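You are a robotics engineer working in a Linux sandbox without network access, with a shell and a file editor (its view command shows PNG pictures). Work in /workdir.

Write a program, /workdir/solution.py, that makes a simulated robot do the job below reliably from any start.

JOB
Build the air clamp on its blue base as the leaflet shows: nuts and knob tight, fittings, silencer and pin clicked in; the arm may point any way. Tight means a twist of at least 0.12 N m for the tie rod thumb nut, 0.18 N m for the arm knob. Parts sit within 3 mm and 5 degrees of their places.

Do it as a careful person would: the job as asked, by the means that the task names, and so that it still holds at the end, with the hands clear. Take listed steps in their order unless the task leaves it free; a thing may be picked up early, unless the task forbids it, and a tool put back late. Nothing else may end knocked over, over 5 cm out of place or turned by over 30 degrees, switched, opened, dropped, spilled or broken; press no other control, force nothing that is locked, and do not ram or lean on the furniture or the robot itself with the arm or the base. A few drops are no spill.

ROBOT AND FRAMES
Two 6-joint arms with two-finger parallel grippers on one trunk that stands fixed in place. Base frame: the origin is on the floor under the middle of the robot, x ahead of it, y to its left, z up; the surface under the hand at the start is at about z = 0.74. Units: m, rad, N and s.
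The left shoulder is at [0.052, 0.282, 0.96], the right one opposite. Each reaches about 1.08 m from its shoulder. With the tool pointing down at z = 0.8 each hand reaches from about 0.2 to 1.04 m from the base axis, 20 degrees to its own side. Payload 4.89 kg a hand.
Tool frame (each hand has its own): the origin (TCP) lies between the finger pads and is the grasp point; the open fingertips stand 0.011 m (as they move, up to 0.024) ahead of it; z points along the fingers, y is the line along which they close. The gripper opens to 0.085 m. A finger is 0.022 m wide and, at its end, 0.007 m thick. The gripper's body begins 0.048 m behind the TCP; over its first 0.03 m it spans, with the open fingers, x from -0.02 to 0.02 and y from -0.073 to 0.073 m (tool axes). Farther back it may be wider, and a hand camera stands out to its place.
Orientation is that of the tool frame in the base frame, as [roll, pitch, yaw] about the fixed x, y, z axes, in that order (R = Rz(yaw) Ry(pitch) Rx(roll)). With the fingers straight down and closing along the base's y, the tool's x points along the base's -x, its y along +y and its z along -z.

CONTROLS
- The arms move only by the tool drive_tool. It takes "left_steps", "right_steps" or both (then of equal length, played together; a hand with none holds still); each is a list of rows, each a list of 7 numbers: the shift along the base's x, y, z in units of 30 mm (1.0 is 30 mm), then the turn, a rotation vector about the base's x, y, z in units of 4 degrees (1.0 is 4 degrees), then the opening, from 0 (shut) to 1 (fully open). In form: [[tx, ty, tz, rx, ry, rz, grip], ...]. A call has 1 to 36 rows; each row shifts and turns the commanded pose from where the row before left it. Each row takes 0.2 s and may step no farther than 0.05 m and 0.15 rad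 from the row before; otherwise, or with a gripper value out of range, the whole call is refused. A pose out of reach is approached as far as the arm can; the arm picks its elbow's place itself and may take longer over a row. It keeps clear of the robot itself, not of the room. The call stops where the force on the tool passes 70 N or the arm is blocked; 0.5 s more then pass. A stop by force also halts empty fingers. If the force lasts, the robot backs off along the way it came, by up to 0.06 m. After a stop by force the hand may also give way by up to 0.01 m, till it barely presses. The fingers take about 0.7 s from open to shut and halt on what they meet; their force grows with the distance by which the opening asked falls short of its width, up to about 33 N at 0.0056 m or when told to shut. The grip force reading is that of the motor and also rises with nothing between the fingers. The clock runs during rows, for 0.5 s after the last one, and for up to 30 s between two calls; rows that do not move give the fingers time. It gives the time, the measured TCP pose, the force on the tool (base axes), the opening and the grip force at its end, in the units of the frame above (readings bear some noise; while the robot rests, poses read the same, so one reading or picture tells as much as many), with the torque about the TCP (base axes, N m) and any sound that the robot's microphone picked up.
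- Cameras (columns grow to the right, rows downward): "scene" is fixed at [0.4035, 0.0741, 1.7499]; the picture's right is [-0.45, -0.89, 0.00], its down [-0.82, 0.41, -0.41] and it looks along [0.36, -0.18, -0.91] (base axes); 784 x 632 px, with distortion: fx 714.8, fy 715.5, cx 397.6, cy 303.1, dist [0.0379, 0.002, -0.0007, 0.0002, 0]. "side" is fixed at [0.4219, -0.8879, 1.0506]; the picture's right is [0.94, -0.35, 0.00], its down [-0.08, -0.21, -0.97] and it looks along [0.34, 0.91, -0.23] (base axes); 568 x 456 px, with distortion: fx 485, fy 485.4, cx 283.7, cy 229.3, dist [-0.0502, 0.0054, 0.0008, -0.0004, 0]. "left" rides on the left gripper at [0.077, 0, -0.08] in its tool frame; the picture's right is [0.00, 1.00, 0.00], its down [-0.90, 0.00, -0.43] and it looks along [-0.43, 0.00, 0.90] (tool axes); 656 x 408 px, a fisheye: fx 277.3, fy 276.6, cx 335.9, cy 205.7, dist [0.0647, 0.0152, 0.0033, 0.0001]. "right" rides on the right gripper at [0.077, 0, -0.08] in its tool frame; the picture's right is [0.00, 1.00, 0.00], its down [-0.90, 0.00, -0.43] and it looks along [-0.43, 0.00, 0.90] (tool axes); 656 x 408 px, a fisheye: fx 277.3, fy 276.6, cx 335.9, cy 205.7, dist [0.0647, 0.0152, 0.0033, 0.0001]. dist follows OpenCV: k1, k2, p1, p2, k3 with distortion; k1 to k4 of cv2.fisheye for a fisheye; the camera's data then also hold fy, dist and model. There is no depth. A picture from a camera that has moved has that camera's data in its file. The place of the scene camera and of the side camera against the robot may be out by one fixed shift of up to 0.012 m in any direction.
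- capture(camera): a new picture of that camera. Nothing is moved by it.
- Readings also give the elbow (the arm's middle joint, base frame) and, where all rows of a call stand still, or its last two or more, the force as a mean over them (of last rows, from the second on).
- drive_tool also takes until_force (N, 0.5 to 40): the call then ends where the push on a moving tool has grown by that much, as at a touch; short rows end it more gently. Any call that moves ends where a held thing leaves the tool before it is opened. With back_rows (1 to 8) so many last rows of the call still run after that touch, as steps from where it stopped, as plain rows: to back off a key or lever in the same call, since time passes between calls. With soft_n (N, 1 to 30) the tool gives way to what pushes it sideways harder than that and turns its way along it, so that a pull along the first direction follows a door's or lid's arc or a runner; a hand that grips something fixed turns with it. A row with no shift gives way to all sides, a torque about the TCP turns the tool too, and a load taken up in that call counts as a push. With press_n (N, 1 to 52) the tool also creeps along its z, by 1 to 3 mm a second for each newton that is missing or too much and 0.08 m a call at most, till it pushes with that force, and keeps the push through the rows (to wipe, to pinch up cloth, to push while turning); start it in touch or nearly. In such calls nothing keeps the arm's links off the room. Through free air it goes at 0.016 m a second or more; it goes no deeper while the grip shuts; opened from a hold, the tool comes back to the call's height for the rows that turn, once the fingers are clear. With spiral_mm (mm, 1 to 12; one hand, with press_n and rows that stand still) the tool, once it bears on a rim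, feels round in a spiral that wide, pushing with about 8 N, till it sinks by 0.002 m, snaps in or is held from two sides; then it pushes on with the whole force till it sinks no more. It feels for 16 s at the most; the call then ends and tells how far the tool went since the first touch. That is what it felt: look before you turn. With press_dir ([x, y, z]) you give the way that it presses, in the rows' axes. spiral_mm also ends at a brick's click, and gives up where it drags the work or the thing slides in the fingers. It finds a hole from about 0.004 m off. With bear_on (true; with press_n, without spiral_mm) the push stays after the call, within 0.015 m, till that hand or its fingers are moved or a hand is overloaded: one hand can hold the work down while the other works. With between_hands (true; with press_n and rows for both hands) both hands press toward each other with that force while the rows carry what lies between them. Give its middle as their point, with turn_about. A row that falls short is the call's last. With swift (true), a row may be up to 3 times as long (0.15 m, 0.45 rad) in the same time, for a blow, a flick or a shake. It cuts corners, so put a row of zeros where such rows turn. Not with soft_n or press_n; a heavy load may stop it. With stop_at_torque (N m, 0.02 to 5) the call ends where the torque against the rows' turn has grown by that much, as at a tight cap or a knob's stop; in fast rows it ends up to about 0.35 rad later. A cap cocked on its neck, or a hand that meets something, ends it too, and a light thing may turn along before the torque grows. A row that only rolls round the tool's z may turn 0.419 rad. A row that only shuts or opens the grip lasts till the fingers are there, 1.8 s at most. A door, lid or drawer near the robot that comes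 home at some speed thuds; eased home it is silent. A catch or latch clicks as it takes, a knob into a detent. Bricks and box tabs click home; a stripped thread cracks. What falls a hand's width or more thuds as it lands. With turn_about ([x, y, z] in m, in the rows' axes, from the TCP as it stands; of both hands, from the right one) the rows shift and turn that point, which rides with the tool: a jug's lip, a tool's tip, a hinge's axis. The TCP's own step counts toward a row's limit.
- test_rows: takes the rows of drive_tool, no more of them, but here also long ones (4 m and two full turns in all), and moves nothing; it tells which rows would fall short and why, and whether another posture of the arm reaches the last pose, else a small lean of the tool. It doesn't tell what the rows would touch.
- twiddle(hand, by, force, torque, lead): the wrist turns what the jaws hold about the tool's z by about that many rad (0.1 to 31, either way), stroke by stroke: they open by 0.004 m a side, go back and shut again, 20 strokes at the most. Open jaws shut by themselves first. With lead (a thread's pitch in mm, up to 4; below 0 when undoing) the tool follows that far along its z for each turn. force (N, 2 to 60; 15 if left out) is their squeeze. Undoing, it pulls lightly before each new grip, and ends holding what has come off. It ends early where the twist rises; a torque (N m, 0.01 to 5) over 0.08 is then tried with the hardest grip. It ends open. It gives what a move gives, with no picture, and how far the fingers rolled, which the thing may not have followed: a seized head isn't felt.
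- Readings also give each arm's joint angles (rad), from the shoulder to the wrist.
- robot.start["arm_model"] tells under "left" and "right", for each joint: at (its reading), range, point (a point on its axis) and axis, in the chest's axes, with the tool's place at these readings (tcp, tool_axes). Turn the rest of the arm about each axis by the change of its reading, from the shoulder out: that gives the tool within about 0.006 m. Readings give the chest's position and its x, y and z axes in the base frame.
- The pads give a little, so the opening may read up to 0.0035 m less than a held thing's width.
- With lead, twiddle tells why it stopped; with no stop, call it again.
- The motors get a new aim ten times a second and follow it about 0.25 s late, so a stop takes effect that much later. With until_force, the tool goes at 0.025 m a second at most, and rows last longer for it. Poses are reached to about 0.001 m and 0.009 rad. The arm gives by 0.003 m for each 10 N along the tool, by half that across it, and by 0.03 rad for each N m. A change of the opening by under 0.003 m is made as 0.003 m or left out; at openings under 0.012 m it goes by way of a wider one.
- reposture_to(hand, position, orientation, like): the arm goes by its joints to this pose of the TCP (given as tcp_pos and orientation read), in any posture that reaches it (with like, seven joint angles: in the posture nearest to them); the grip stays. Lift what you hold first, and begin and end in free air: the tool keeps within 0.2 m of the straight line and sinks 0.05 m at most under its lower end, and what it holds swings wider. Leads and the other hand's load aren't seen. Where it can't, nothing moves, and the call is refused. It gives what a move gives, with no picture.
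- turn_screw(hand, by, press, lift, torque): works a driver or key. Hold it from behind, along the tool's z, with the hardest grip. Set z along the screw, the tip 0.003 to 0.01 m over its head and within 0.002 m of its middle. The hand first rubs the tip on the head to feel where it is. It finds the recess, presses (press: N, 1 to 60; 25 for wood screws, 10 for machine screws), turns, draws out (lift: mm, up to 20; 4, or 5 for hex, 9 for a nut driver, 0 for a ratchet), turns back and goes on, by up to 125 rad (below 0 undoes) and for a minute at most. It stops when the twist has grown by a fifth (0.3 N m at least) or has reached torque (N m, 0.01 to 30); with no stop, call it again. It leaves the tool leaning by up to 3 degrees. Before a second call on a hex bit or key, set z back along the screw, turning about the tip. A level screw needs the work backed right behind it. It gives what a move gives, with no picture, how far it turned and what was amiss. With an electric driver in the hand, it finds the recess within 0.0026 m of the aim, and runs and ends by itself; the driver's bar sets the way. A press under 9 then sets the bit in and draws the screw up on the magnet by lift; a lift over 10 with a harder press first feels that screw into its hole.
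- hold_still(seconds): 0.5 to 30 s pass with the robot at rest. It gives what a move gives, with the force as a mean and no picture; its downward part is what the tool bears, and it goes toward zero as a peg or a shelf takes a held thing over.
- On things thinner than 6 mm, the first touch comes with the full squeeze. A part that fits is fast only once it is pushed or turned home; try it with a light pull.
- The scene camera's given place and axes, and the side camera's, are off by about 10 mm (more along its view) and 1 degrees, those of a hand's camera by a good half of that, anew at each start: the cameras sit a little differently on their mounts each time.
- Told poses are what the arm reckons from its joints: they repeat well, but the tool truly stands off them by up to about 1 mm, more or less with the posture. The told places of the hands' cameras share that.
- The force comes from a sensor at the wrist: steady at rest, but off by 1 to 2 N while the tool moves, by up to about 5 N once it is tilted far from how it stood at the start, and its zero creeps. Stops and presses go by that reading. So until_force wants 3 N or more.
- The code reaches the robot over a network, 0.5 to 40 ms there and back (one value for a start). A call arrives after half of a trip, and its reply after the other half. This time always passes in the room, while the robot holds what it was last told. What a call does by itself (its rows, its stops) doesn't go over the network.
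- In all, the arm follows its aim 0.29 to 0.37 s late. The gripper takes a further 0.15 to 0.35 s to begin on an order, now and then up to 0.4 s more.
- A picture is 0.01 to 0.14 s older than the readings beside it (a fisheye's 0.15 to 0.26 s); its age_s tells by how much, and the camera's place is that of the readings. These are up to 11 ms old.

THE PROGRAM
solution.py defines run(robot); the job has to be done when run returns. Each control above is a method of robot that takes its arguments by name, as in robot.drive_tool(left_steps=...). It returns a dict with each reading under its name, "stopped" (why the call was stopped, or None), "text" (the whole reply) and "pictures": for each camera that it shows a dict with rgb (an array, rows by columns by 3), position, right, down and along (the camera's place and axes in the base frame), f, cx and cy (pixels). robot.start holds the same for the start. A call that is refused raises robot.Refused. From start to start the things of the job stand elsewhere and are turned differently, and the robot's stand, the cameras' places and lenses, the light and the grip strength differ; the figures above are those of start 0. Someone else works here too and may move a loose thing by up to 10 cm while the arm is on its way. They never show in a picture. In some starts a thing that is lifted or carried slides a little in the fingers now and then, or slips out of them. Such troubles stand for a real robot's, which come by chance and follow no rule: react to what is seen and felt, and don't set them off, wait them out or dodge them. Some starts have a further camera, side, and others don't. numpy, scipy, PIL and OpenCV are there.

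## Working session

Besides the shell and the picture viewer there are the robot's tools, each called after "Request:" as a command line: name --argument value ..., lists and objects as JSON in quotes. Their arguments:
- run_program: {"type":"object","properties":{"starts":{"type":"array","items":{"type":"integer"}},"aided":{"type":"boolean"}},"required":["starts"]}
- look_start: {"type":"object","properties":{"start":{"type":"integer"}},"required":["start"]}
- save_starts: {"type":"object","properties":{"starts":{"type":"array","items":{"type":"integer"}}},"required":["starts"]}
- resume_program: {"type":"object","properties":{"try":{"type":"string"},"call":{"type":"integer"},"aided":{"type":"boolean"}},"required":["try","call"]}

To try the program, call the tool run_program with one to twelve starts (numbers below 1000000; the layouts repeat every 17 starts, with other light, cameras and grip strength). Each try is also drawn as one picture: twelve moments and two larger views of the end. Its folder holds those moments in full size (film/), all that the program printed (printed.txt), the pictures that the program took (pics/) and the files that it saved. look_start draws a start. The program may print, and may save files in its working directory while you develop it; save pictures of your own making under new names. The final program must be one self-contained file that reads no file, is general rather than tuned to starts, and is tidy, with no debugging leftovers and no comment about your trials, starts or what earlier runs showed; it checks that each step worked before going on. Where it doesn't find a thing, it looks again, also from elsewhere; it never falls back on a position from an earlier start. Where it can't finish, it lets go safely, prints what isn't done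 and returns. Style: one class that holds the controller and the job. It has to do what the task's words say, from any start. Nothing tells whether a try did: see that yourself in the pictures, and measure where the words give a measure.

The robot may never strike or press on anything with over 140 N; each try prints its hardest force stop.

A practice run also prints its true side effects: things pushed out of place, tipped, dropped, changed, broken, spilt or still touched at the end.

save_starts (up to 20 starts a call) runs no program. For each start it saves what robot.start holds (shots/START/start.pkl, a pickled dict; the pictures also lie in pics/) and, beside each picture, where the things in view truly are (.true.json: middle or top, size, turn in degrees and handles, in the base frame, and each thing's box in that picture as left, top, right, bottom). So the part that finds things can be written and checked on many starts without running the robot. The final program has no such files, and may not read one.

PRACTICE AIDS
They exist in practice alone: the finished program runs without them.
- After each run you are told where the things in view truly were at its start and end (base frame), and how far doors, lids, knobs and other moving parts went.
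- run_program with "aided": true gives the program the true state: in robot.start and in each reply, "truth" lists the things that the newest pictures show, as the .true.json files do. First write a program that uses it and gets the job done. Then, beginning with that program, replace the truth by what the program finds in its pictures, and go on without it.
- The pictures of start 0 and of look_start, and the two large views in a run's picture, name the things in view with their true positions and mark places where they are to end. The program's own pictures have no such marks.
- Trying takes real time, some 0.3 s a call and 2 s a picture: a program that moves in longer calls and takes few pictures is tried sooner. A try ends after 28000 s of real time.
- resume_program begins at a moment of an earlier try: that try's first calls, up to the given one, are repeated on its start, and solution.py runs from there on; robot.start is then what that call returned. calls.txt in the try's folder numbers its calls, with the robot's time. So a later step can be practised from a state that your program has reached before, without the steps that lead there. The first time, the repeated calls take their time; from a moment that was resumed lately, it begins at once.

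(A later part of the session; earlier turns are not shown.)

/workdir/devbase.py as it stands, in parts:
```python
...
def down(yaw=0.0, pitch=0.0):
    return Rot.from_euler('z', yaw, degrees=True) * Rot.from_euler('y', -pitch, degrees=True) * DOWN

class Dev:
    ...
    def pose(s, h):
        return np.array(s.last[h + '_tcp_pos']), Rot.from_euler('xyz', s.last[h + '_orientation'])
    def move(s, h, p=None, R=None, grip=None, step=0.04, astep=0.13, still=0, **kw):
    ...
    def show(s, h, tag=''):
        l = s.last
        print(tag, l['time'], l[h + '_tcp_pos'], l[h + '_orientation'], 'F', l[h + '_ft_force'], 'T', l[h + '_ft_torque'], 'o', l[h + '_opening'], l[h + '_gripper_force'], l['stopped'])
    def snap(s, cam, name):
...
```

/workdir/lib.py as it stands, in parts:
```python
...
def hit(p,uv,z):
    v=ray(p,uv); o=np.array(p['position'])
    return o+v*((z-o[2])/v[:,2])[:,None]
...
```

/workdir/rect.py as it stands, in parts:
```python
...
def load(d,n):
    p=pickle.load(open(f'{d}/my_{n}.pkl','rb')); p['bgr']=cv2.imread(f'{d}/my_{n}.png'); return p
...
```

View /workdir/v/l0.png

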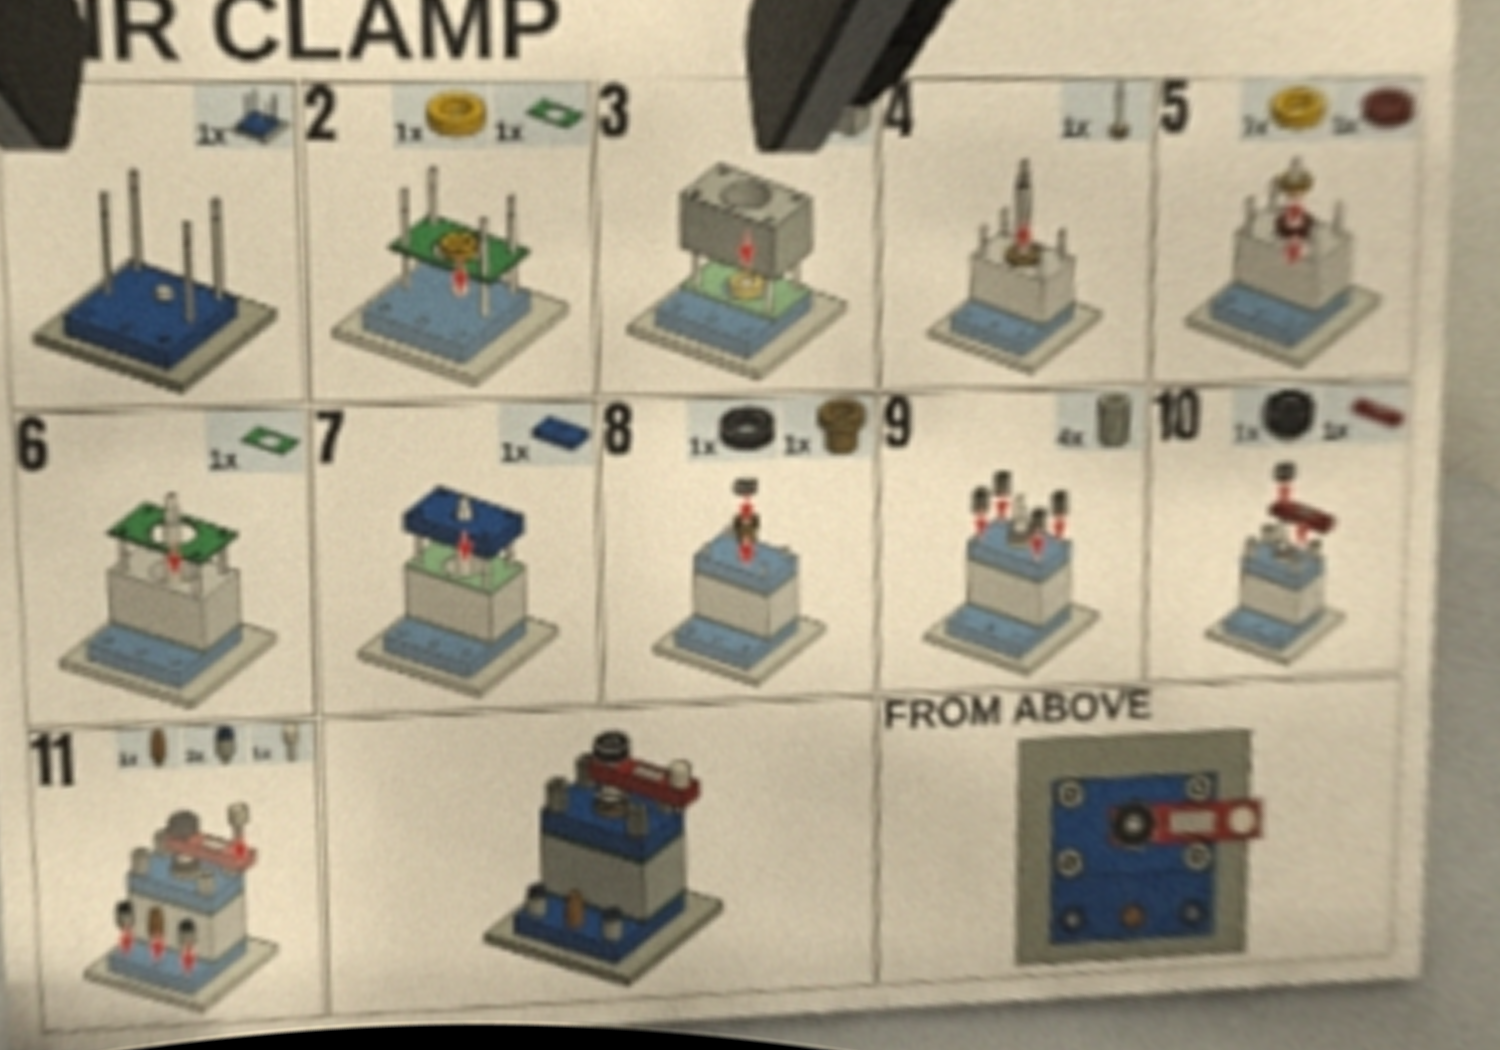

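View /workdir/v/l12.png

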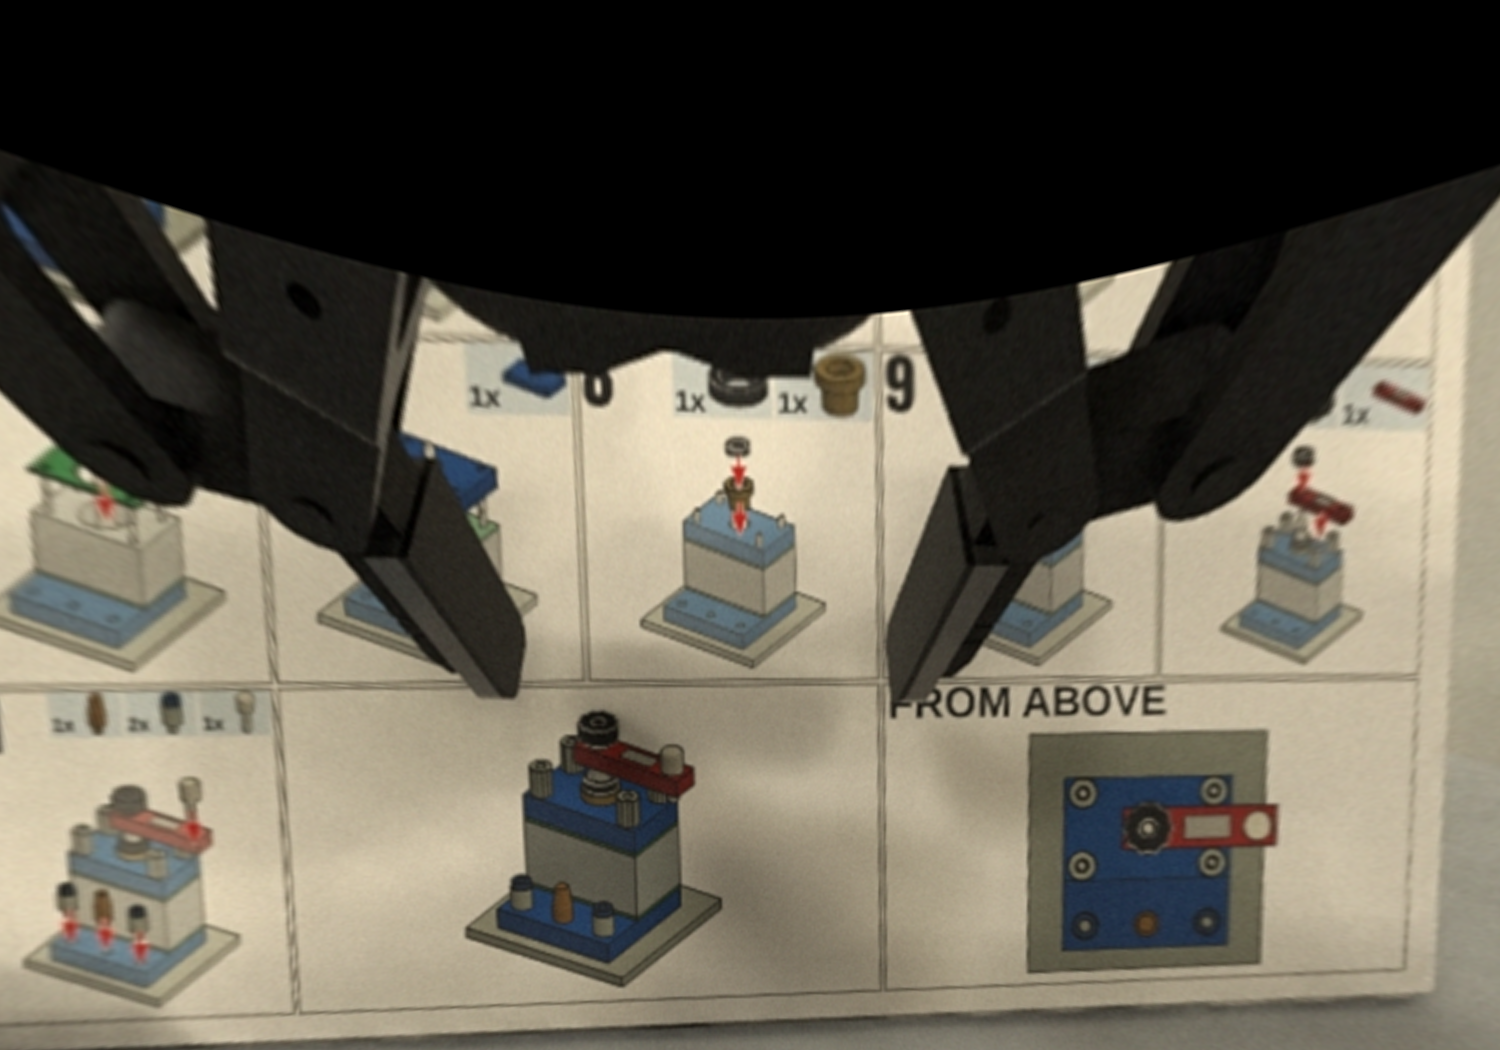

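View /workdir/v/l4.png

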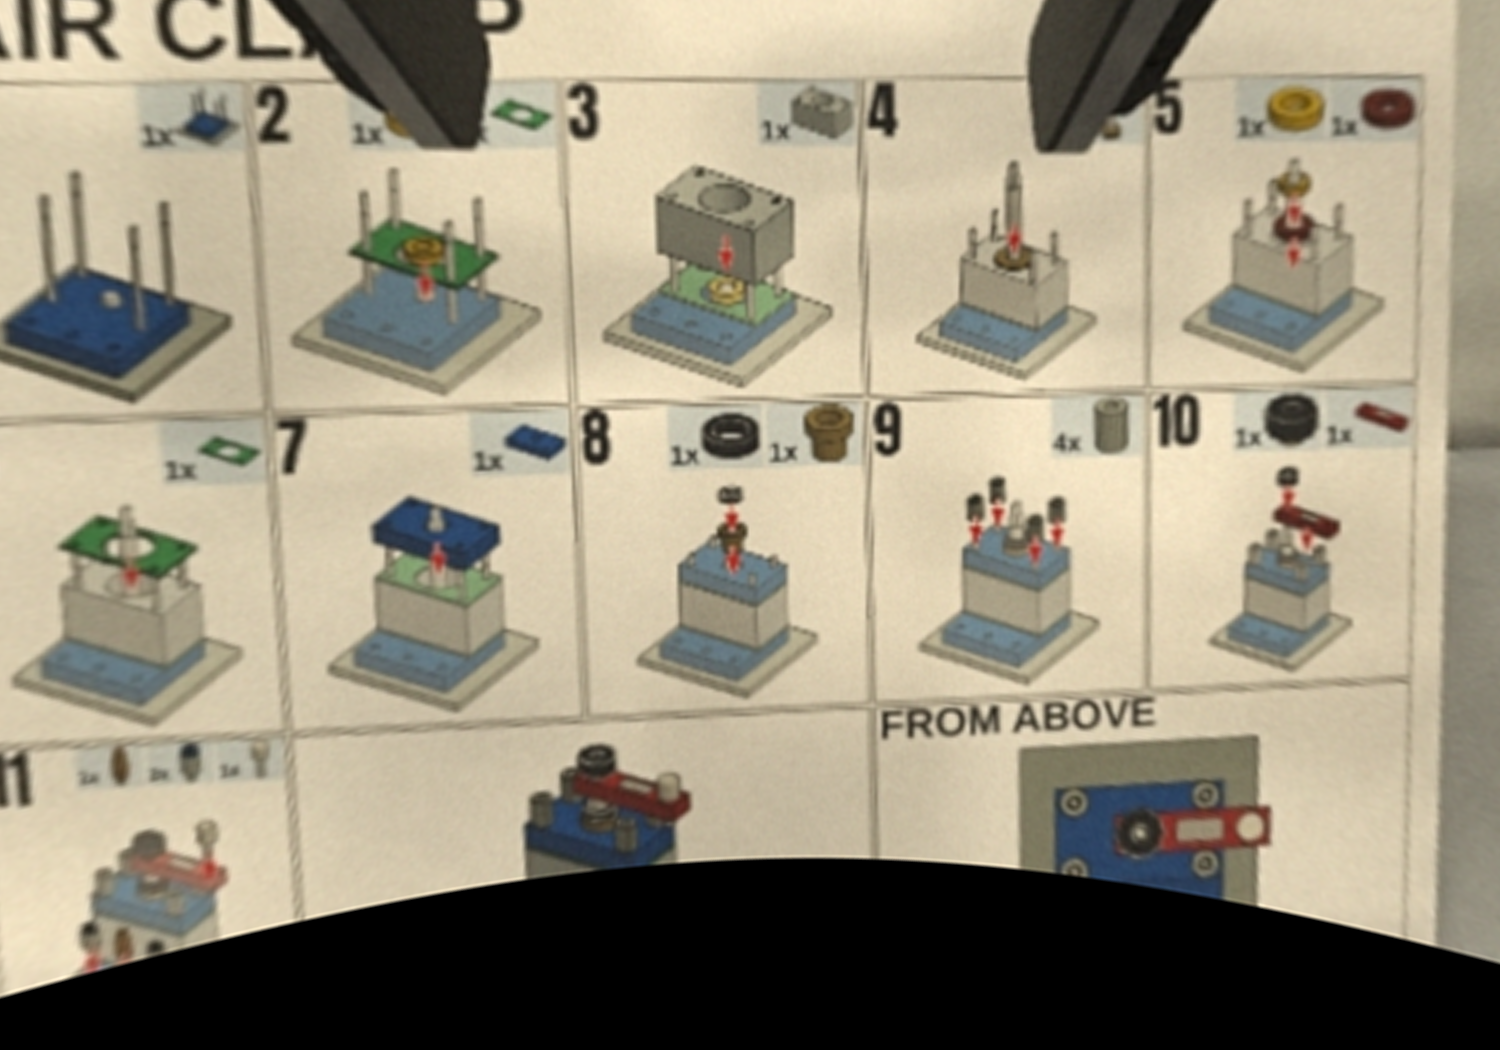

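```bash
cd /workdir; python3 - <<'EOF'
import re
s=open('devbase.py').read()
open('devbase.py','w').write(s)
EOF
cat devbase.py > solution.py; cat >> solution.py <<'EOF'

def run(robot):
    d = Dev(robot)
    def look(h, t, name, yaw=0, pitch=0, dist=0.16, up=0.0):
        R = down(yaw, pitch)
        al = R.apply([-0.43 + up, 0, 0.9]); al /= np.linalg.norm(al)
        c = np.array(t) - al * dist
        p = c - R.apply([0.077, 0, -0.08])
        p0, _ = d.pose(h)
        d.move(h, [p0[0], p0[1], max(p0[2], 0.92)])
        d.move(h, [p[0], p[1], max(p[2], 0.92)], R)
        d.move(h, p, R, still=2); d.show(h, name)
        d.snap(h, name)
    d.move('left', [0.55, 0.40, 1.09])
    look('right', [0.73, -0.31, 0.78], 'rack')
    look('right', [0.73, -0.31, 0.77], 'rack_s', pitch=35, dist=0.15, up=0.2)
    look('right', [0.664, -0.27, 0.75], 'bush', dist=0.16)
    look('right', [0.664, -0.24, 0.75], 'bush_s', pitch=35, dist=0.14, up=0.3)
    look('right', [0.63, -0.30, 0.75], 'nut_s', pitch=35, dist=0.14, up=0.3)
    look('right', [0.804, -0.464, 0.75], 'knob', dist=0.15, up=0.3)
    look('right', [0.804, -0.464, 0.75], 'knob_s', pitch=35, dist=0.14, up=0.3)
    look('right', [0.797, -0.212, 0.75], 'arm', dist=0.15, up=0.4)
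    look('right', [0.87, -0.055, 0.80], 'base', dist=0.17, up=0.4)
    look('right', [0.85, -0.055, 0.78], 'base_s', pitch=35, dist=0.19, up=0.3)
    look('right', [0.85, -0.055, 0.78], 'base_s2', yaw=60, pitch=35, dist=0.19, up=0.3)
    look('right', [0.98, -0.06, 0.76], 'pin_s', yaw=80, pitch=20, dist=0.16, up=0.3)
    d.move('right', [0.8, -0.2, 1.0], down())
    d.move('right', [0.6, -0.45, 1.05], down())
    look('left', [0.707, 0.226, 0.80], 'rod_s', pitch=50, dist=0.16, up=0.2)
    look('left', [0.707, 0.226, 0.84], 'rod_s2', pitch=35, dist=0.13, up=0.2)
    look('left', [0.707, 0.226, 0.86], 'rod', dist=0.13, up=0.3)
    look('left', [0.706, 0.35, 0.75], 'pring', dist=0.14, up=0.3)
    look('left', [0.736, 0.09, 0.75], 'bring', dist=0.14, up=0.3)
    look('left', [0.853, 0.108, 0.76], 'head', dist=0.15, up=0.3)
    look('left', [0.86, 0.246, 0.76], 'gask', dist=0.17, up=0.3)
    look('left', [0.86, 0.246, 0.75], 'gask_s', yaw=-80, pitch=35, dist=0.18, up=0.3)
    look('left', [0.958, 0.075, 0.79], 'barrel', yaw=-60, dist=0.16, up=0.2)
    d.move('left', [0.8, 0.2, 1.0], down())
EOF
```

```text
(no output)
```

Request:
run_program --starts '[0]'

```text
start 0: the program ran to its end; ended at 105 s after 88 calls; force stops 0; side effects: none; picture: runs/003_start0/film.png
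truly, at the start (base frame, m): cylinder gasket middle [0.825, 0.246, 0.755], turned -92.0 degrees; cylinder gasket middle [0.903, 0.245, 0.755], turned -90.0 degrees; buffer ring middle [0.736, 0.09, 0.744], turned -37.0 degrees; buffer ring middle [0.63, 0.153, 0.744], turned 147.0 degrees; cylinder barrel middle [0.958, 0.075, 0.765], turned 2.0 degrees; piston rod middle [0.707, 0.226, 0.8], turned -149.0 degrees; piston ring middle [0.706, 0.35, 0.744], turned -165.0 degrees; cylinder head middle [0.853, 0.108, 0.749], turned -98.0 degrees; rod bush middle [0.664, -0.24, 0.752], turned 20.0 degrees; rod wiper middle [0.987, -0.031, 0.744], turned -34.0 degrees; clamp arm middle [0.797, -0.212, 0.747], turned -179.0 degrees; tie rod thumb nut middle [0.931, -0.275, 0.751], turned 171.0 degrees; tie rod thumb nut middle [0.63, -0.3, 0.751], turned 36.0 degrees; tie rod thumb nut middle [0.886, -0.211, 0.751], turned 114.0 degrees; tie rod thumb nut middle [0.663, -0.033, 0.751], turned 170.0 degrees; arm knob middle [0.804, -0.464, 0.749], turned 21.0 degrees
truly, at the end (base frame, m): cylinder gasket middle [0.825, 0.246, 0.755], turned -92.0 degrees; cylinder gasket middle [0.903, 0.245, 0.755], turned -90.0 degrees; buffer ring middle [0.736, 0.09, 0.744], turned -37.0 degrees; buffer ring middle [0.63, 0.153, 0.744], turned 147.0 degrees; cylinder barrel middle [0.958, 0.075, 0.765], turned 2.0 degrees; piston rod middle [0.707, 0.226, 0.8], turned -149.0 degrees; piston ring middle [0.706, 0.35, 0.744], turned -165.0 degrees; cylinder head middle [0.853, 0.108, 0.749], turned -98.0 degrees; rod bush middle [0.664, -0.24, 0.752], turned 20.0 degrees; rod wiper middle [0.987, -0.031, 0.744], turned -34.0 degrees; clamp arm middle [0.797, -0.212, 0.747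], turned -179.0 degrees; tie rod thumb nut middle [0.931, -0.275, 0.751], turned 171.0 degrees; tie rod thumb nut middle [0.63, -0.3, 0.751], turned 36.0 degrees; tie rod thumb nut middle [0.886, -0.211, 0.751], turned 114.0 degrees; tie rod thumb nut middle [0.663, -0.033, 0.751], turned 170.0 degrees; arm knob middle [0.804, -0.464, 0.749], turned 21.0 degrees
rack 5.9 [0.7379, -0.3104, 0.844] [3.134, 0.003, 3.141] F [-0.4, -0.2, 0.6] T [0.03, -0.05, 0.01] o 0.0853 0.1 None
rack_s 10.3 [0.7255, -0.31, 0.8461] [-3.135, 0.616, -3.138] F [-1.0, 1.4, 1.0] T [-0.14, -0.03, -0.14] o 0.0853 0.1 None
bush 14.9 [0.6724, -0.2701, 0.8147] [3.138, 0.0, 3.14] F [-0.2, 0.1, 0.3] T [-0.01, -0.04, 0.02] o 0.0853 0.1 None
bush_s 19.7 [0.6769, -0.2402, 0.8304] [-3.138, 0.611, -3.136] F [-1.8, 1.2, 1.0] T [-0.11, -0.11, -0.12] o 0.0853 0.1 None
nut_s 23.9 [0.6428, -0.3001, 0.8304] [-3.137, 0.609, -3.138] F [-0.4, 1.6, 1.1] T [-0.14, 0.07, -0.16] o 0.0853 0.1 None
knob 29.1 [0.8604, -0.4645, 0.8191] [3.14, 0.0, -3.14] F [0.0, 0.0, 0.5] T [0.01, 0.01, 0.01] o 0.0853 0.1 None
knob_s 33.9 [0.8171, -0.4641, 0.8304] [3.142, 0.609, 3.138] F [-0.7, 1.3, 0.9] T [-0.12, 0.02, -0.12] o 0.0853 0.1 None
arm 39.3 [0.8692, -0.2122, 0.8199] [3.14, 0.0, 3.138] F [-0.1, -0.2, 0.6] T [0.02, 0.01, -0.01] o 0.0853 0.0 None
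base 43.3 [0.9112, -0.116, 0.9183] [3.14, 0.007, -3.14] F [-0.1, -0.6, -0.2] T [0.08, -0.02, 0.0] o 0.0853 0.1 None
base_s 47.4 [0.8294, -0.0549, 0.8962] [3.14, 0.614, 3.136] F [-1.3, 1.7, 1.2] T [-0.17, -0.03, -0.16] o 0.0853 0.2 None
base_s2 52.2 [0.8393, -0.0732, 0.8965] [-3.138, 0.609, -2.093] F [-1.4, -0.3, -0.7] T [0.06, -0.14, 0.0] o 0.0853 0.0 None
pin_s 55.8 [0.9508, -0.0454, 0.915] [-3.135, 0.413, -1.824] F [-1.2, -0.6, -0.7] T [0.1, -0.13, 0.02] o 0.0853 0.0 None
rod_s 66.0 [0.6736, 0.2263, 0.877] [3.142, 0.873, -3.141] F [-0.9, -0.5, -0.5] T [0.05, -0.15, 0.05] o 0.0853 0.1 None
rod_s2 69.8 [0.7176, 0.226, 0.9031] [3.14, 0.613, 3.141] F [-1.1, -0.7, -0.8] T [0.09, -0.2, 0.05] o 0.0853 0.1 None
rod 73.8 [0.7656, 0.2262, 0.909] [-3.14, -0.005, 3.136] F [0.1, 0.0, 0.0] T [0.0, 0.02, -0.01] o 0.0853 0.0 None
pring 78.0 [0.763, 0.3498, 0.8079] [-3.14, 0.004, 3.138] F [-0.2, -0.5, -0.3] T [0.07, -0.02, 0.0] o 0.0853 0.1 None
bring 83.2 [0.7932, 0.0901, 0.8082] [-3.14, -0.003, 3.14] F [-0.3, -0.2, 0.1] T [0.02, -0.06, 0.0] o 0.0853 0.0 None
head 87.8 [0.91, 0.1076, 0.8288] [-3.14, -0.004, 3.14] F [-0.4, -0.7, -0.2] T [0.09, -0.05, -0.01] o 0.0853 0.0 None
gask 92.2 [0.9131, 0.2463, 0.8483] [-3.14, -0.002, 3.14] F [-0.6, -0.2, 0.3] T [0.02, -0.09, -0.01] o 0.0853 0.1 None
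gask_s 98.0 [0.8576, 0.2598, 0.8595] [3.138, 0.612, 1.745] F [-0.7, 0.0, -0.1] T [0.0, -0.11, 0.07] o 0.0853 0.0 None
barrel 102.1 [0.9387, 0.1099, 0.9181] [-3.124, 0.193, 1.991] F [-0.1, -0.3, -0.3] T [0.03, -0.02, 0.01] o 0.0853 0.0 None
```

```bash
cd /workdir; cat > mont.py <<'EOF'
import sys,cv2,numpy as np
def mont(files,out,cols=2,scale=1.0,crop=None,rot=True):
    ims=[]
    for f in files:
        im=cv2.imread(f)
        if crop: im=im[crop[1]:crop[3],crop[0]:crop[2]]
        if rot: im=im[::-1,::-1]
        im=cv2.resize(im,None,fx=scale,fy=scale,interpolation=cv2.INTER_CUBIC)
        im=np.ascontiguousarray(im); cv2.putText(im,f.split('/')[-1],(5,15),0,0.5,(0,0,255),1)
        ims.append(im)
    while len(ims)%cols: ims.append(np.zeros_like(ims[0]))
    cv2.imwrite(out,np.vstack([np.hstack(ims[i:i+cols]) for i in range(0,len(ims),cols)]))
EOF
python3 -c "
from mont import *
d='runs/003_start0/my_'
mont([d+n+'.png' for n in ['rack','rack_s','bush_s','nut_s','knob','knob_s']],'v/a.png',2,2.0,(150,20,520,260))
mont([d+n+'.png' for n in ['arm','base','base_s','base_s2','pin_s','bush']],'v/b.png',2,2.0,(150,20,520,260))
mont([d+n+'.png' for n in ['rod_s','rod_s2','rod','pring','head','gask','gask_s','barrel']],'v/c.png',2,1.7,(130,20,540,280))
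"
```

```text
(no output)
```

View /workdir/v/a.png

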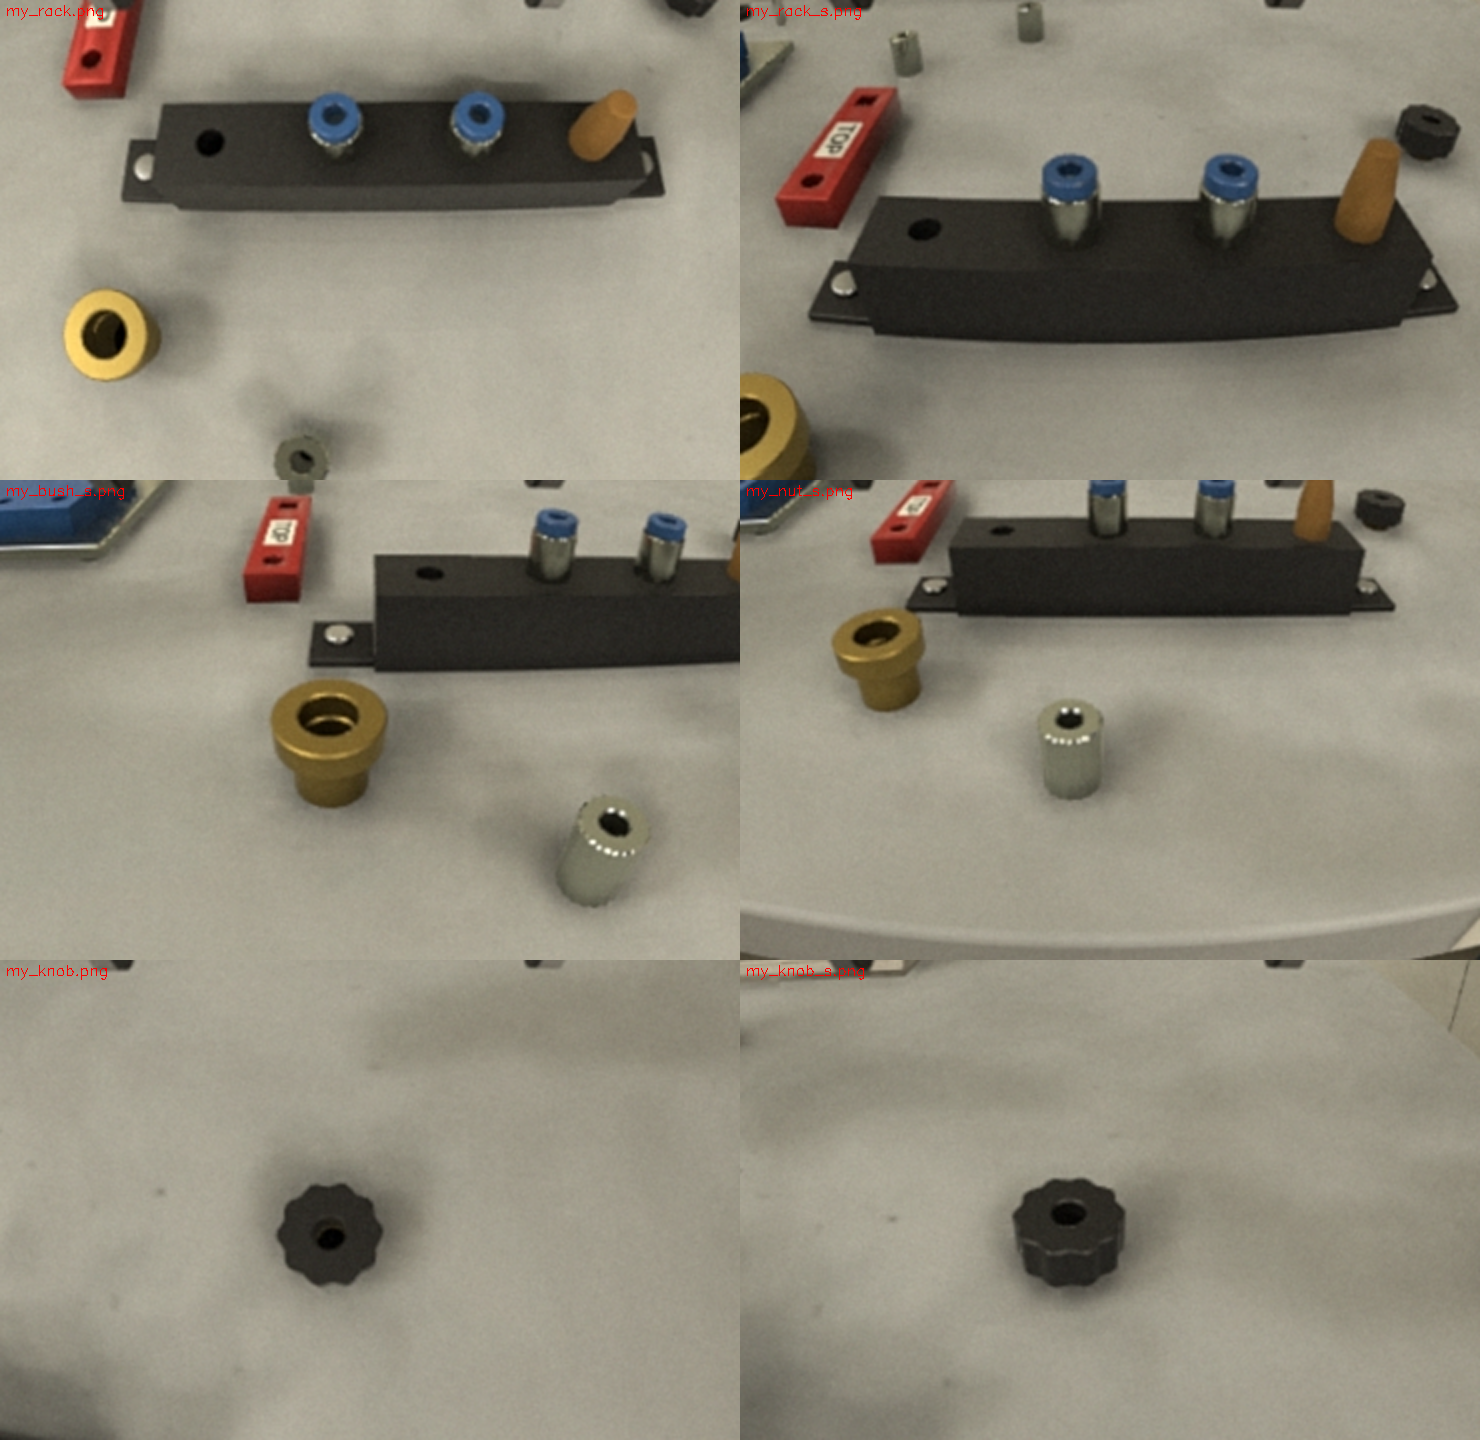

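View /workdir/v/b.png

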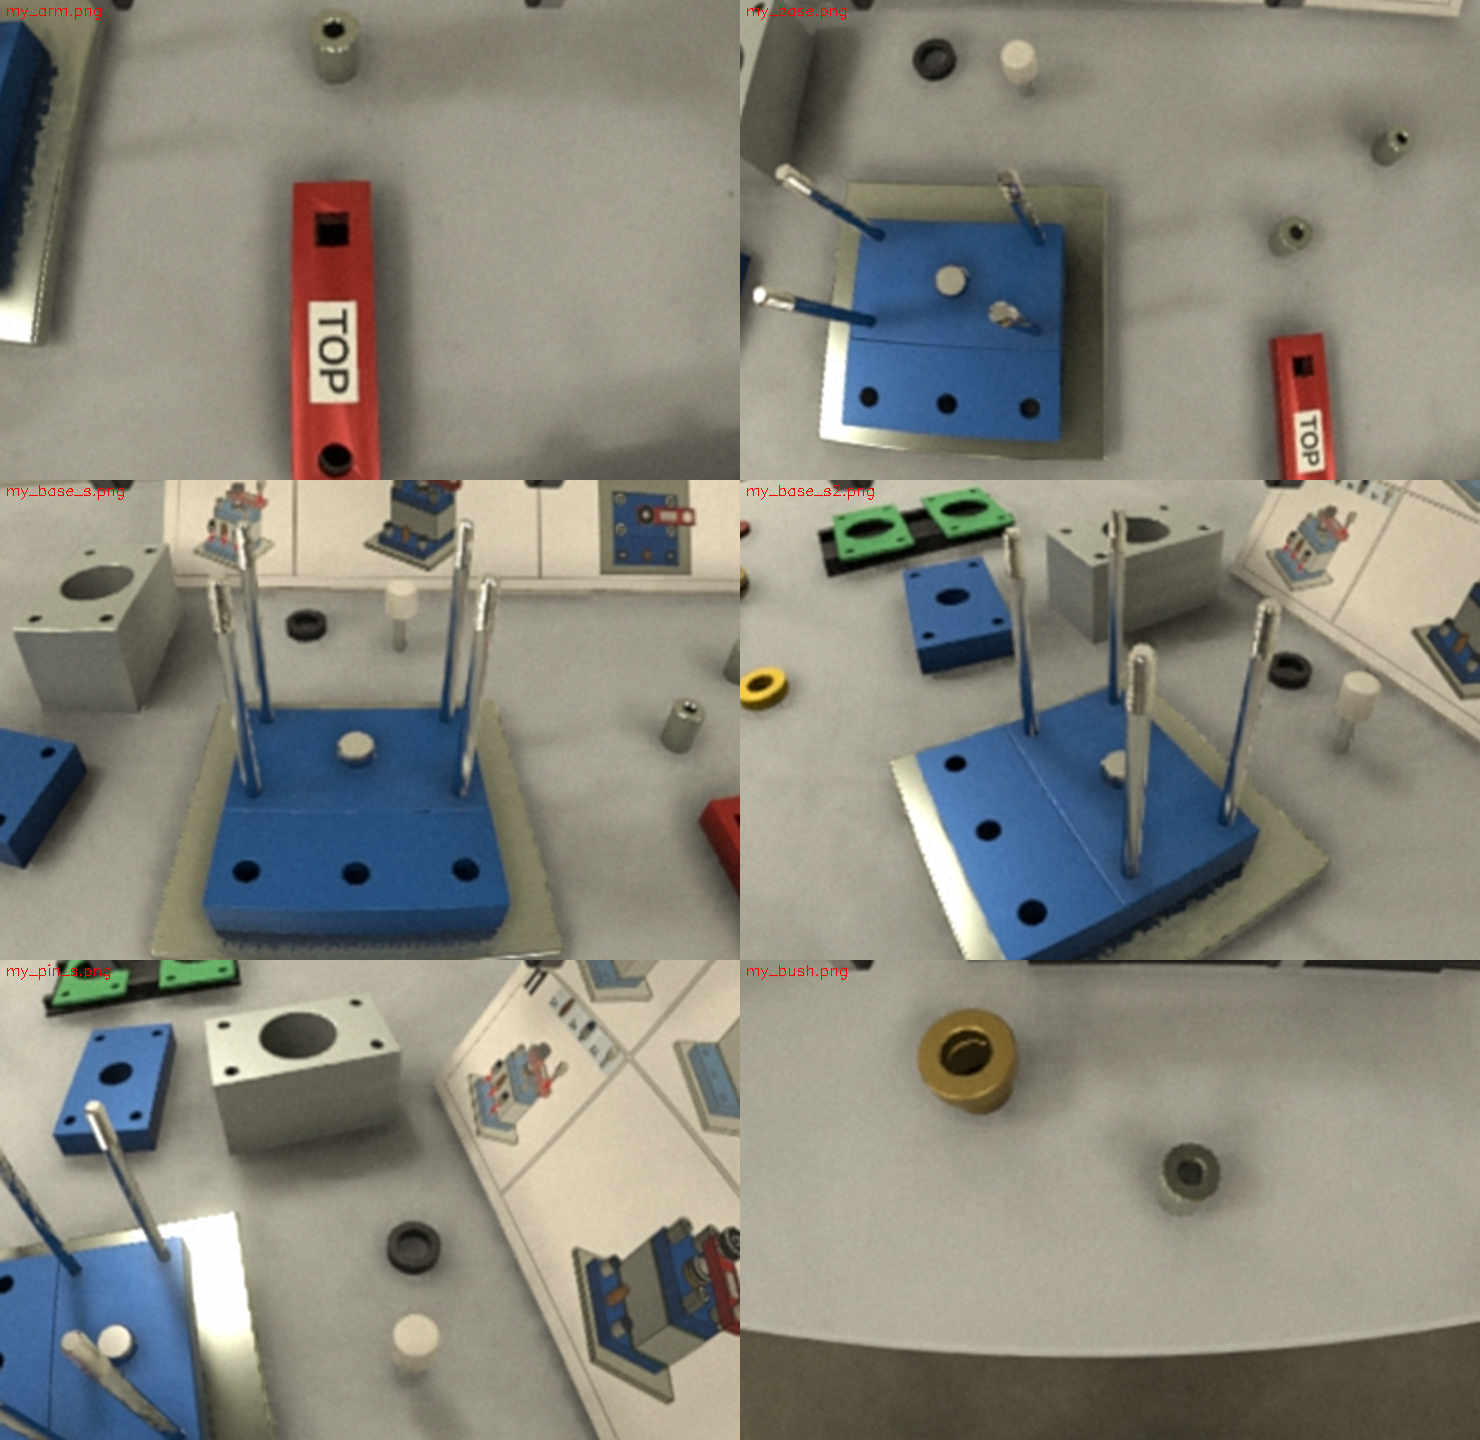

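View /workdir/v/c.png

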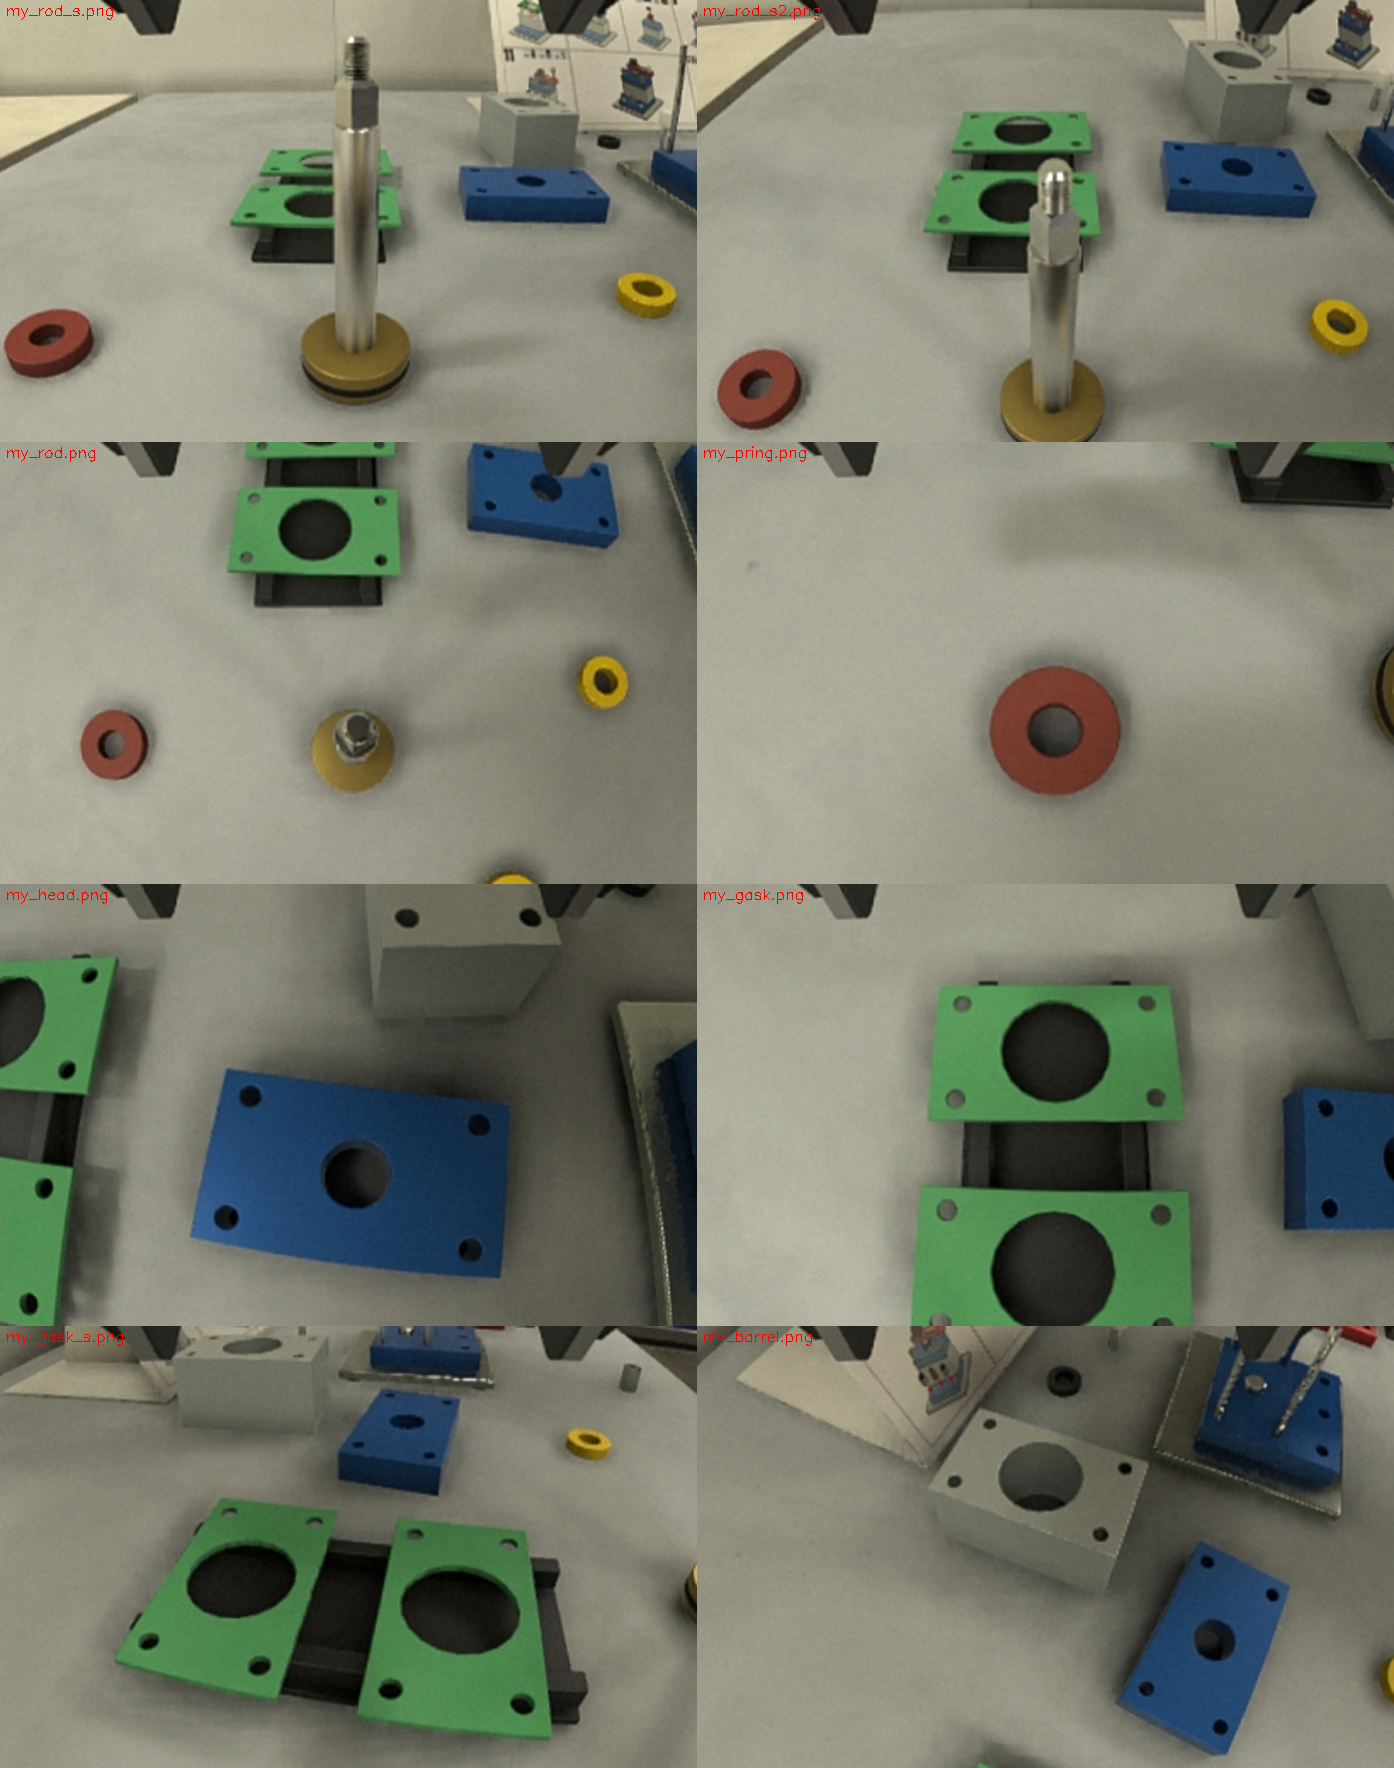

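```bash
cd /workdir; cat > t1.py <<'EOF'
from lib import *
import json,glob,pickle
np.set_printoptions(precision=3,suppress=True,linewidth=200)
def truth(i):
    th={}
    for f in glob.glob(f'shots/{i}/pics/*.true.json'):
        for t in json.load(open(f))['things']:
            th[(t['name'],tuple(t['centre']))]=t
    return list(th.values())
if __name__=='__main__':
  for i in range(17):
    s=pickle.load(open(f'shots/{i}/start.pkl','rb')); T=truth(i)
    p=s['pictures']['scene']; im=p['rgb'].astype(float)
    m=((im[...,2]>1.6*im[...,0]+5)&(im[...,2]>1.25*im[...,1])).astype(np.uint8)
    m=cv2.morphologyEx(m,cv2.MORPH_CLOSE,np.ones((5,5)))
    n,l,st,c=cv2.connectedComponentsWithStats(m)
    o=np.argsort(-st[1:,4])[:2]+1
    P=hit(p,c[o],0.755)
    hd=[t for t in T if t['name']=='cylinder head'][0]['centre']
    b=P[0]+(np.array(hd)-P[1])
    ys,xs=np.nonzero(l==o[0]); Q=hit(p,np.c_[xs,ys],0.76)[:,:2]
    r=cv2.minAreaRect((Q*1000).astype(np.float32))
    D=lambda q:(np.hypot(q[0]-.06,q[1]-.42),np.hypot(q[0]-.06,q[1]+.42))
    print(i,'base',b[:2],'err',(np.array(hd)-P[1])[:2],np.round(r[1]),round((r[2]+45)%90-45),'D',np.array(D(b+[0.018,0,0])),'far:',[(t['name'][-6:],round(min(D(t['centre'])),3)) for t in T if min(D(t['centre']))>0.90])
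  m=s['arm_model']['left']; P=np.array(m['point']); print(P, np.linalg.norm(np.diff(P,axis=0),axis=1))
EOF
python3 t1.py
```

```text
0 base [ 0.846 -0.057] err [-0.008 -0.003] [101.  90.] 0 D [0.935 0.882] far: [('barrel', np.float64(0.962)), (' wiper', np.float64(1.005))]
1 base [0.848 0.045] err [ 0.011 -0.001] [ 93. 104.] 0 D [0.889 0.93 ] far: [('barrel', np.float64(0.953)), ('n ring', np.float64(0.914)), ('d bush', np.float64(0.921))]
2 base [ 0.837 -0.11 ] err [ 0.001 -0.015] [90. 94.] -1 D [0.955 0.853] far: [('barrel', np.float64(0.996))]
3 base [0.844 0.044] err [-0.012  0.021] [92. 93.] 1 D [0.885 0.926] far: [('r ring', np.float64(0.919)), ('barrel', np.float64(0.908)), ('mb nut', np.float64(1.017))]
4 base [ 0.849 -0.062] err [0.015 0.003] [ 95. 100.] 0 D [0.94  0.883] far: [('barrel', np.float64(0.954)), ('mp arm', np.float64(0.99)), ('m knob', np.float64(0.943))]
5 base [ 0.849 -0.133] err [0.031 0.074] [130. 107.] -2 D [0.978 0.856] far: [('r ring', np.float64(1.0)), ('barrel', np.float64(1.028)), ('mb nut', np.float64(0.975))]
6 base [ 0.85  -0.156] err [-0.     0.001] [113.  95.] 1 D [0.992 0.85 ] far: [('r ring', np.float64(1.016)), ('mb nut', np.float64(0.971)), ('mb nut', np.float64(0.946))]
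7 base [0.849 0.043] err [ 0.004 -0.006] [109. 109.] -1 D [0.891 0.93 ] far: [('barrel', np.float64(0.936)), ('mb nut', np.float64(0.901)), ('mb nut', np.float64(0.902))]
8 base [0.85  0.043] err [-0.006 -0.   ] [102. 102.] 0 D [0.892 0.931] far: [('barrel', np.float64(0.902)), ('mb nut', np.float64(0.95)), ('mb nut', np.float64(0.928))]
9 base [0.848 0.042] err [0.002 0.015] [ 97. 109.] -1 D [0.891 0.93 ] far: [('mb nut', np.float64(1.022)), ('mb nut', np.float64(1.009))]
10 base [ 0.836 -0.014] err [ 0.    -0.017] [93. 91.] -1 D [0.905 0.892] far: [('mb nut', np.float64(0.977))]
11 base [ 0.846 -0.06 ] err [-0.011 -0.001] [99. 99.] 0 D [0.937 0.881] far: [('r ring', np.float64(0.903)), ('on rod', np.float64(0.979)), ('d bush', np.float64(0.911))]
12 base [ 0.845 -0.108] err [0.012 0.01 ] [102. 101.] -1 D [0.962 0.862] far: [('barrel', np.float64(0.958)), ('mb nut', np.float64(0.933))]
13 base [0.845 0.037] err [-0.024  0.006] [ 97. 103.] -1 D [0.889 0.924] far: [('r ring', np.float64(0.972)), ('mb nut', np.float64(0.936)), ('mb nut', np.float64(0.92))]
14 base [ 0.844 -0.062] err [-0.002 -0.019] [ 94. 109.] -1 D [0.935 0.878] far: [('r ring', np.float64(0.915)), ('barrel', np.float64(0.97))]
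15 base [0.847 0.042] err [-0.005  0.012] [104.  94.] 0 D [0.889 0.928] far: [('on rod', np.float64(0.933)), ('mb nut', np.float64(0.943)), ('mb nut', np.float64(0.982)), ('m knob', np.float64(0.995))]
16 base [ 0.847 -0.111] err [-0.006 -0.008] [92. 94.] 1 D [0.965 0.863] far: [('d bush', np.float64(0.998))]
[[0.06  0.42  0.   ]
 [0.047 0.283 0.   ]
 [0.047 0.283 0.   ]
 [0.156 0.404 0.414]
 [0.536 0.368 0.324]
 [0.524 0.241 0.324]
 [0.623 0.232 0.224]] [0.138 0.    0.445 0.392 0.127 0.141]
```

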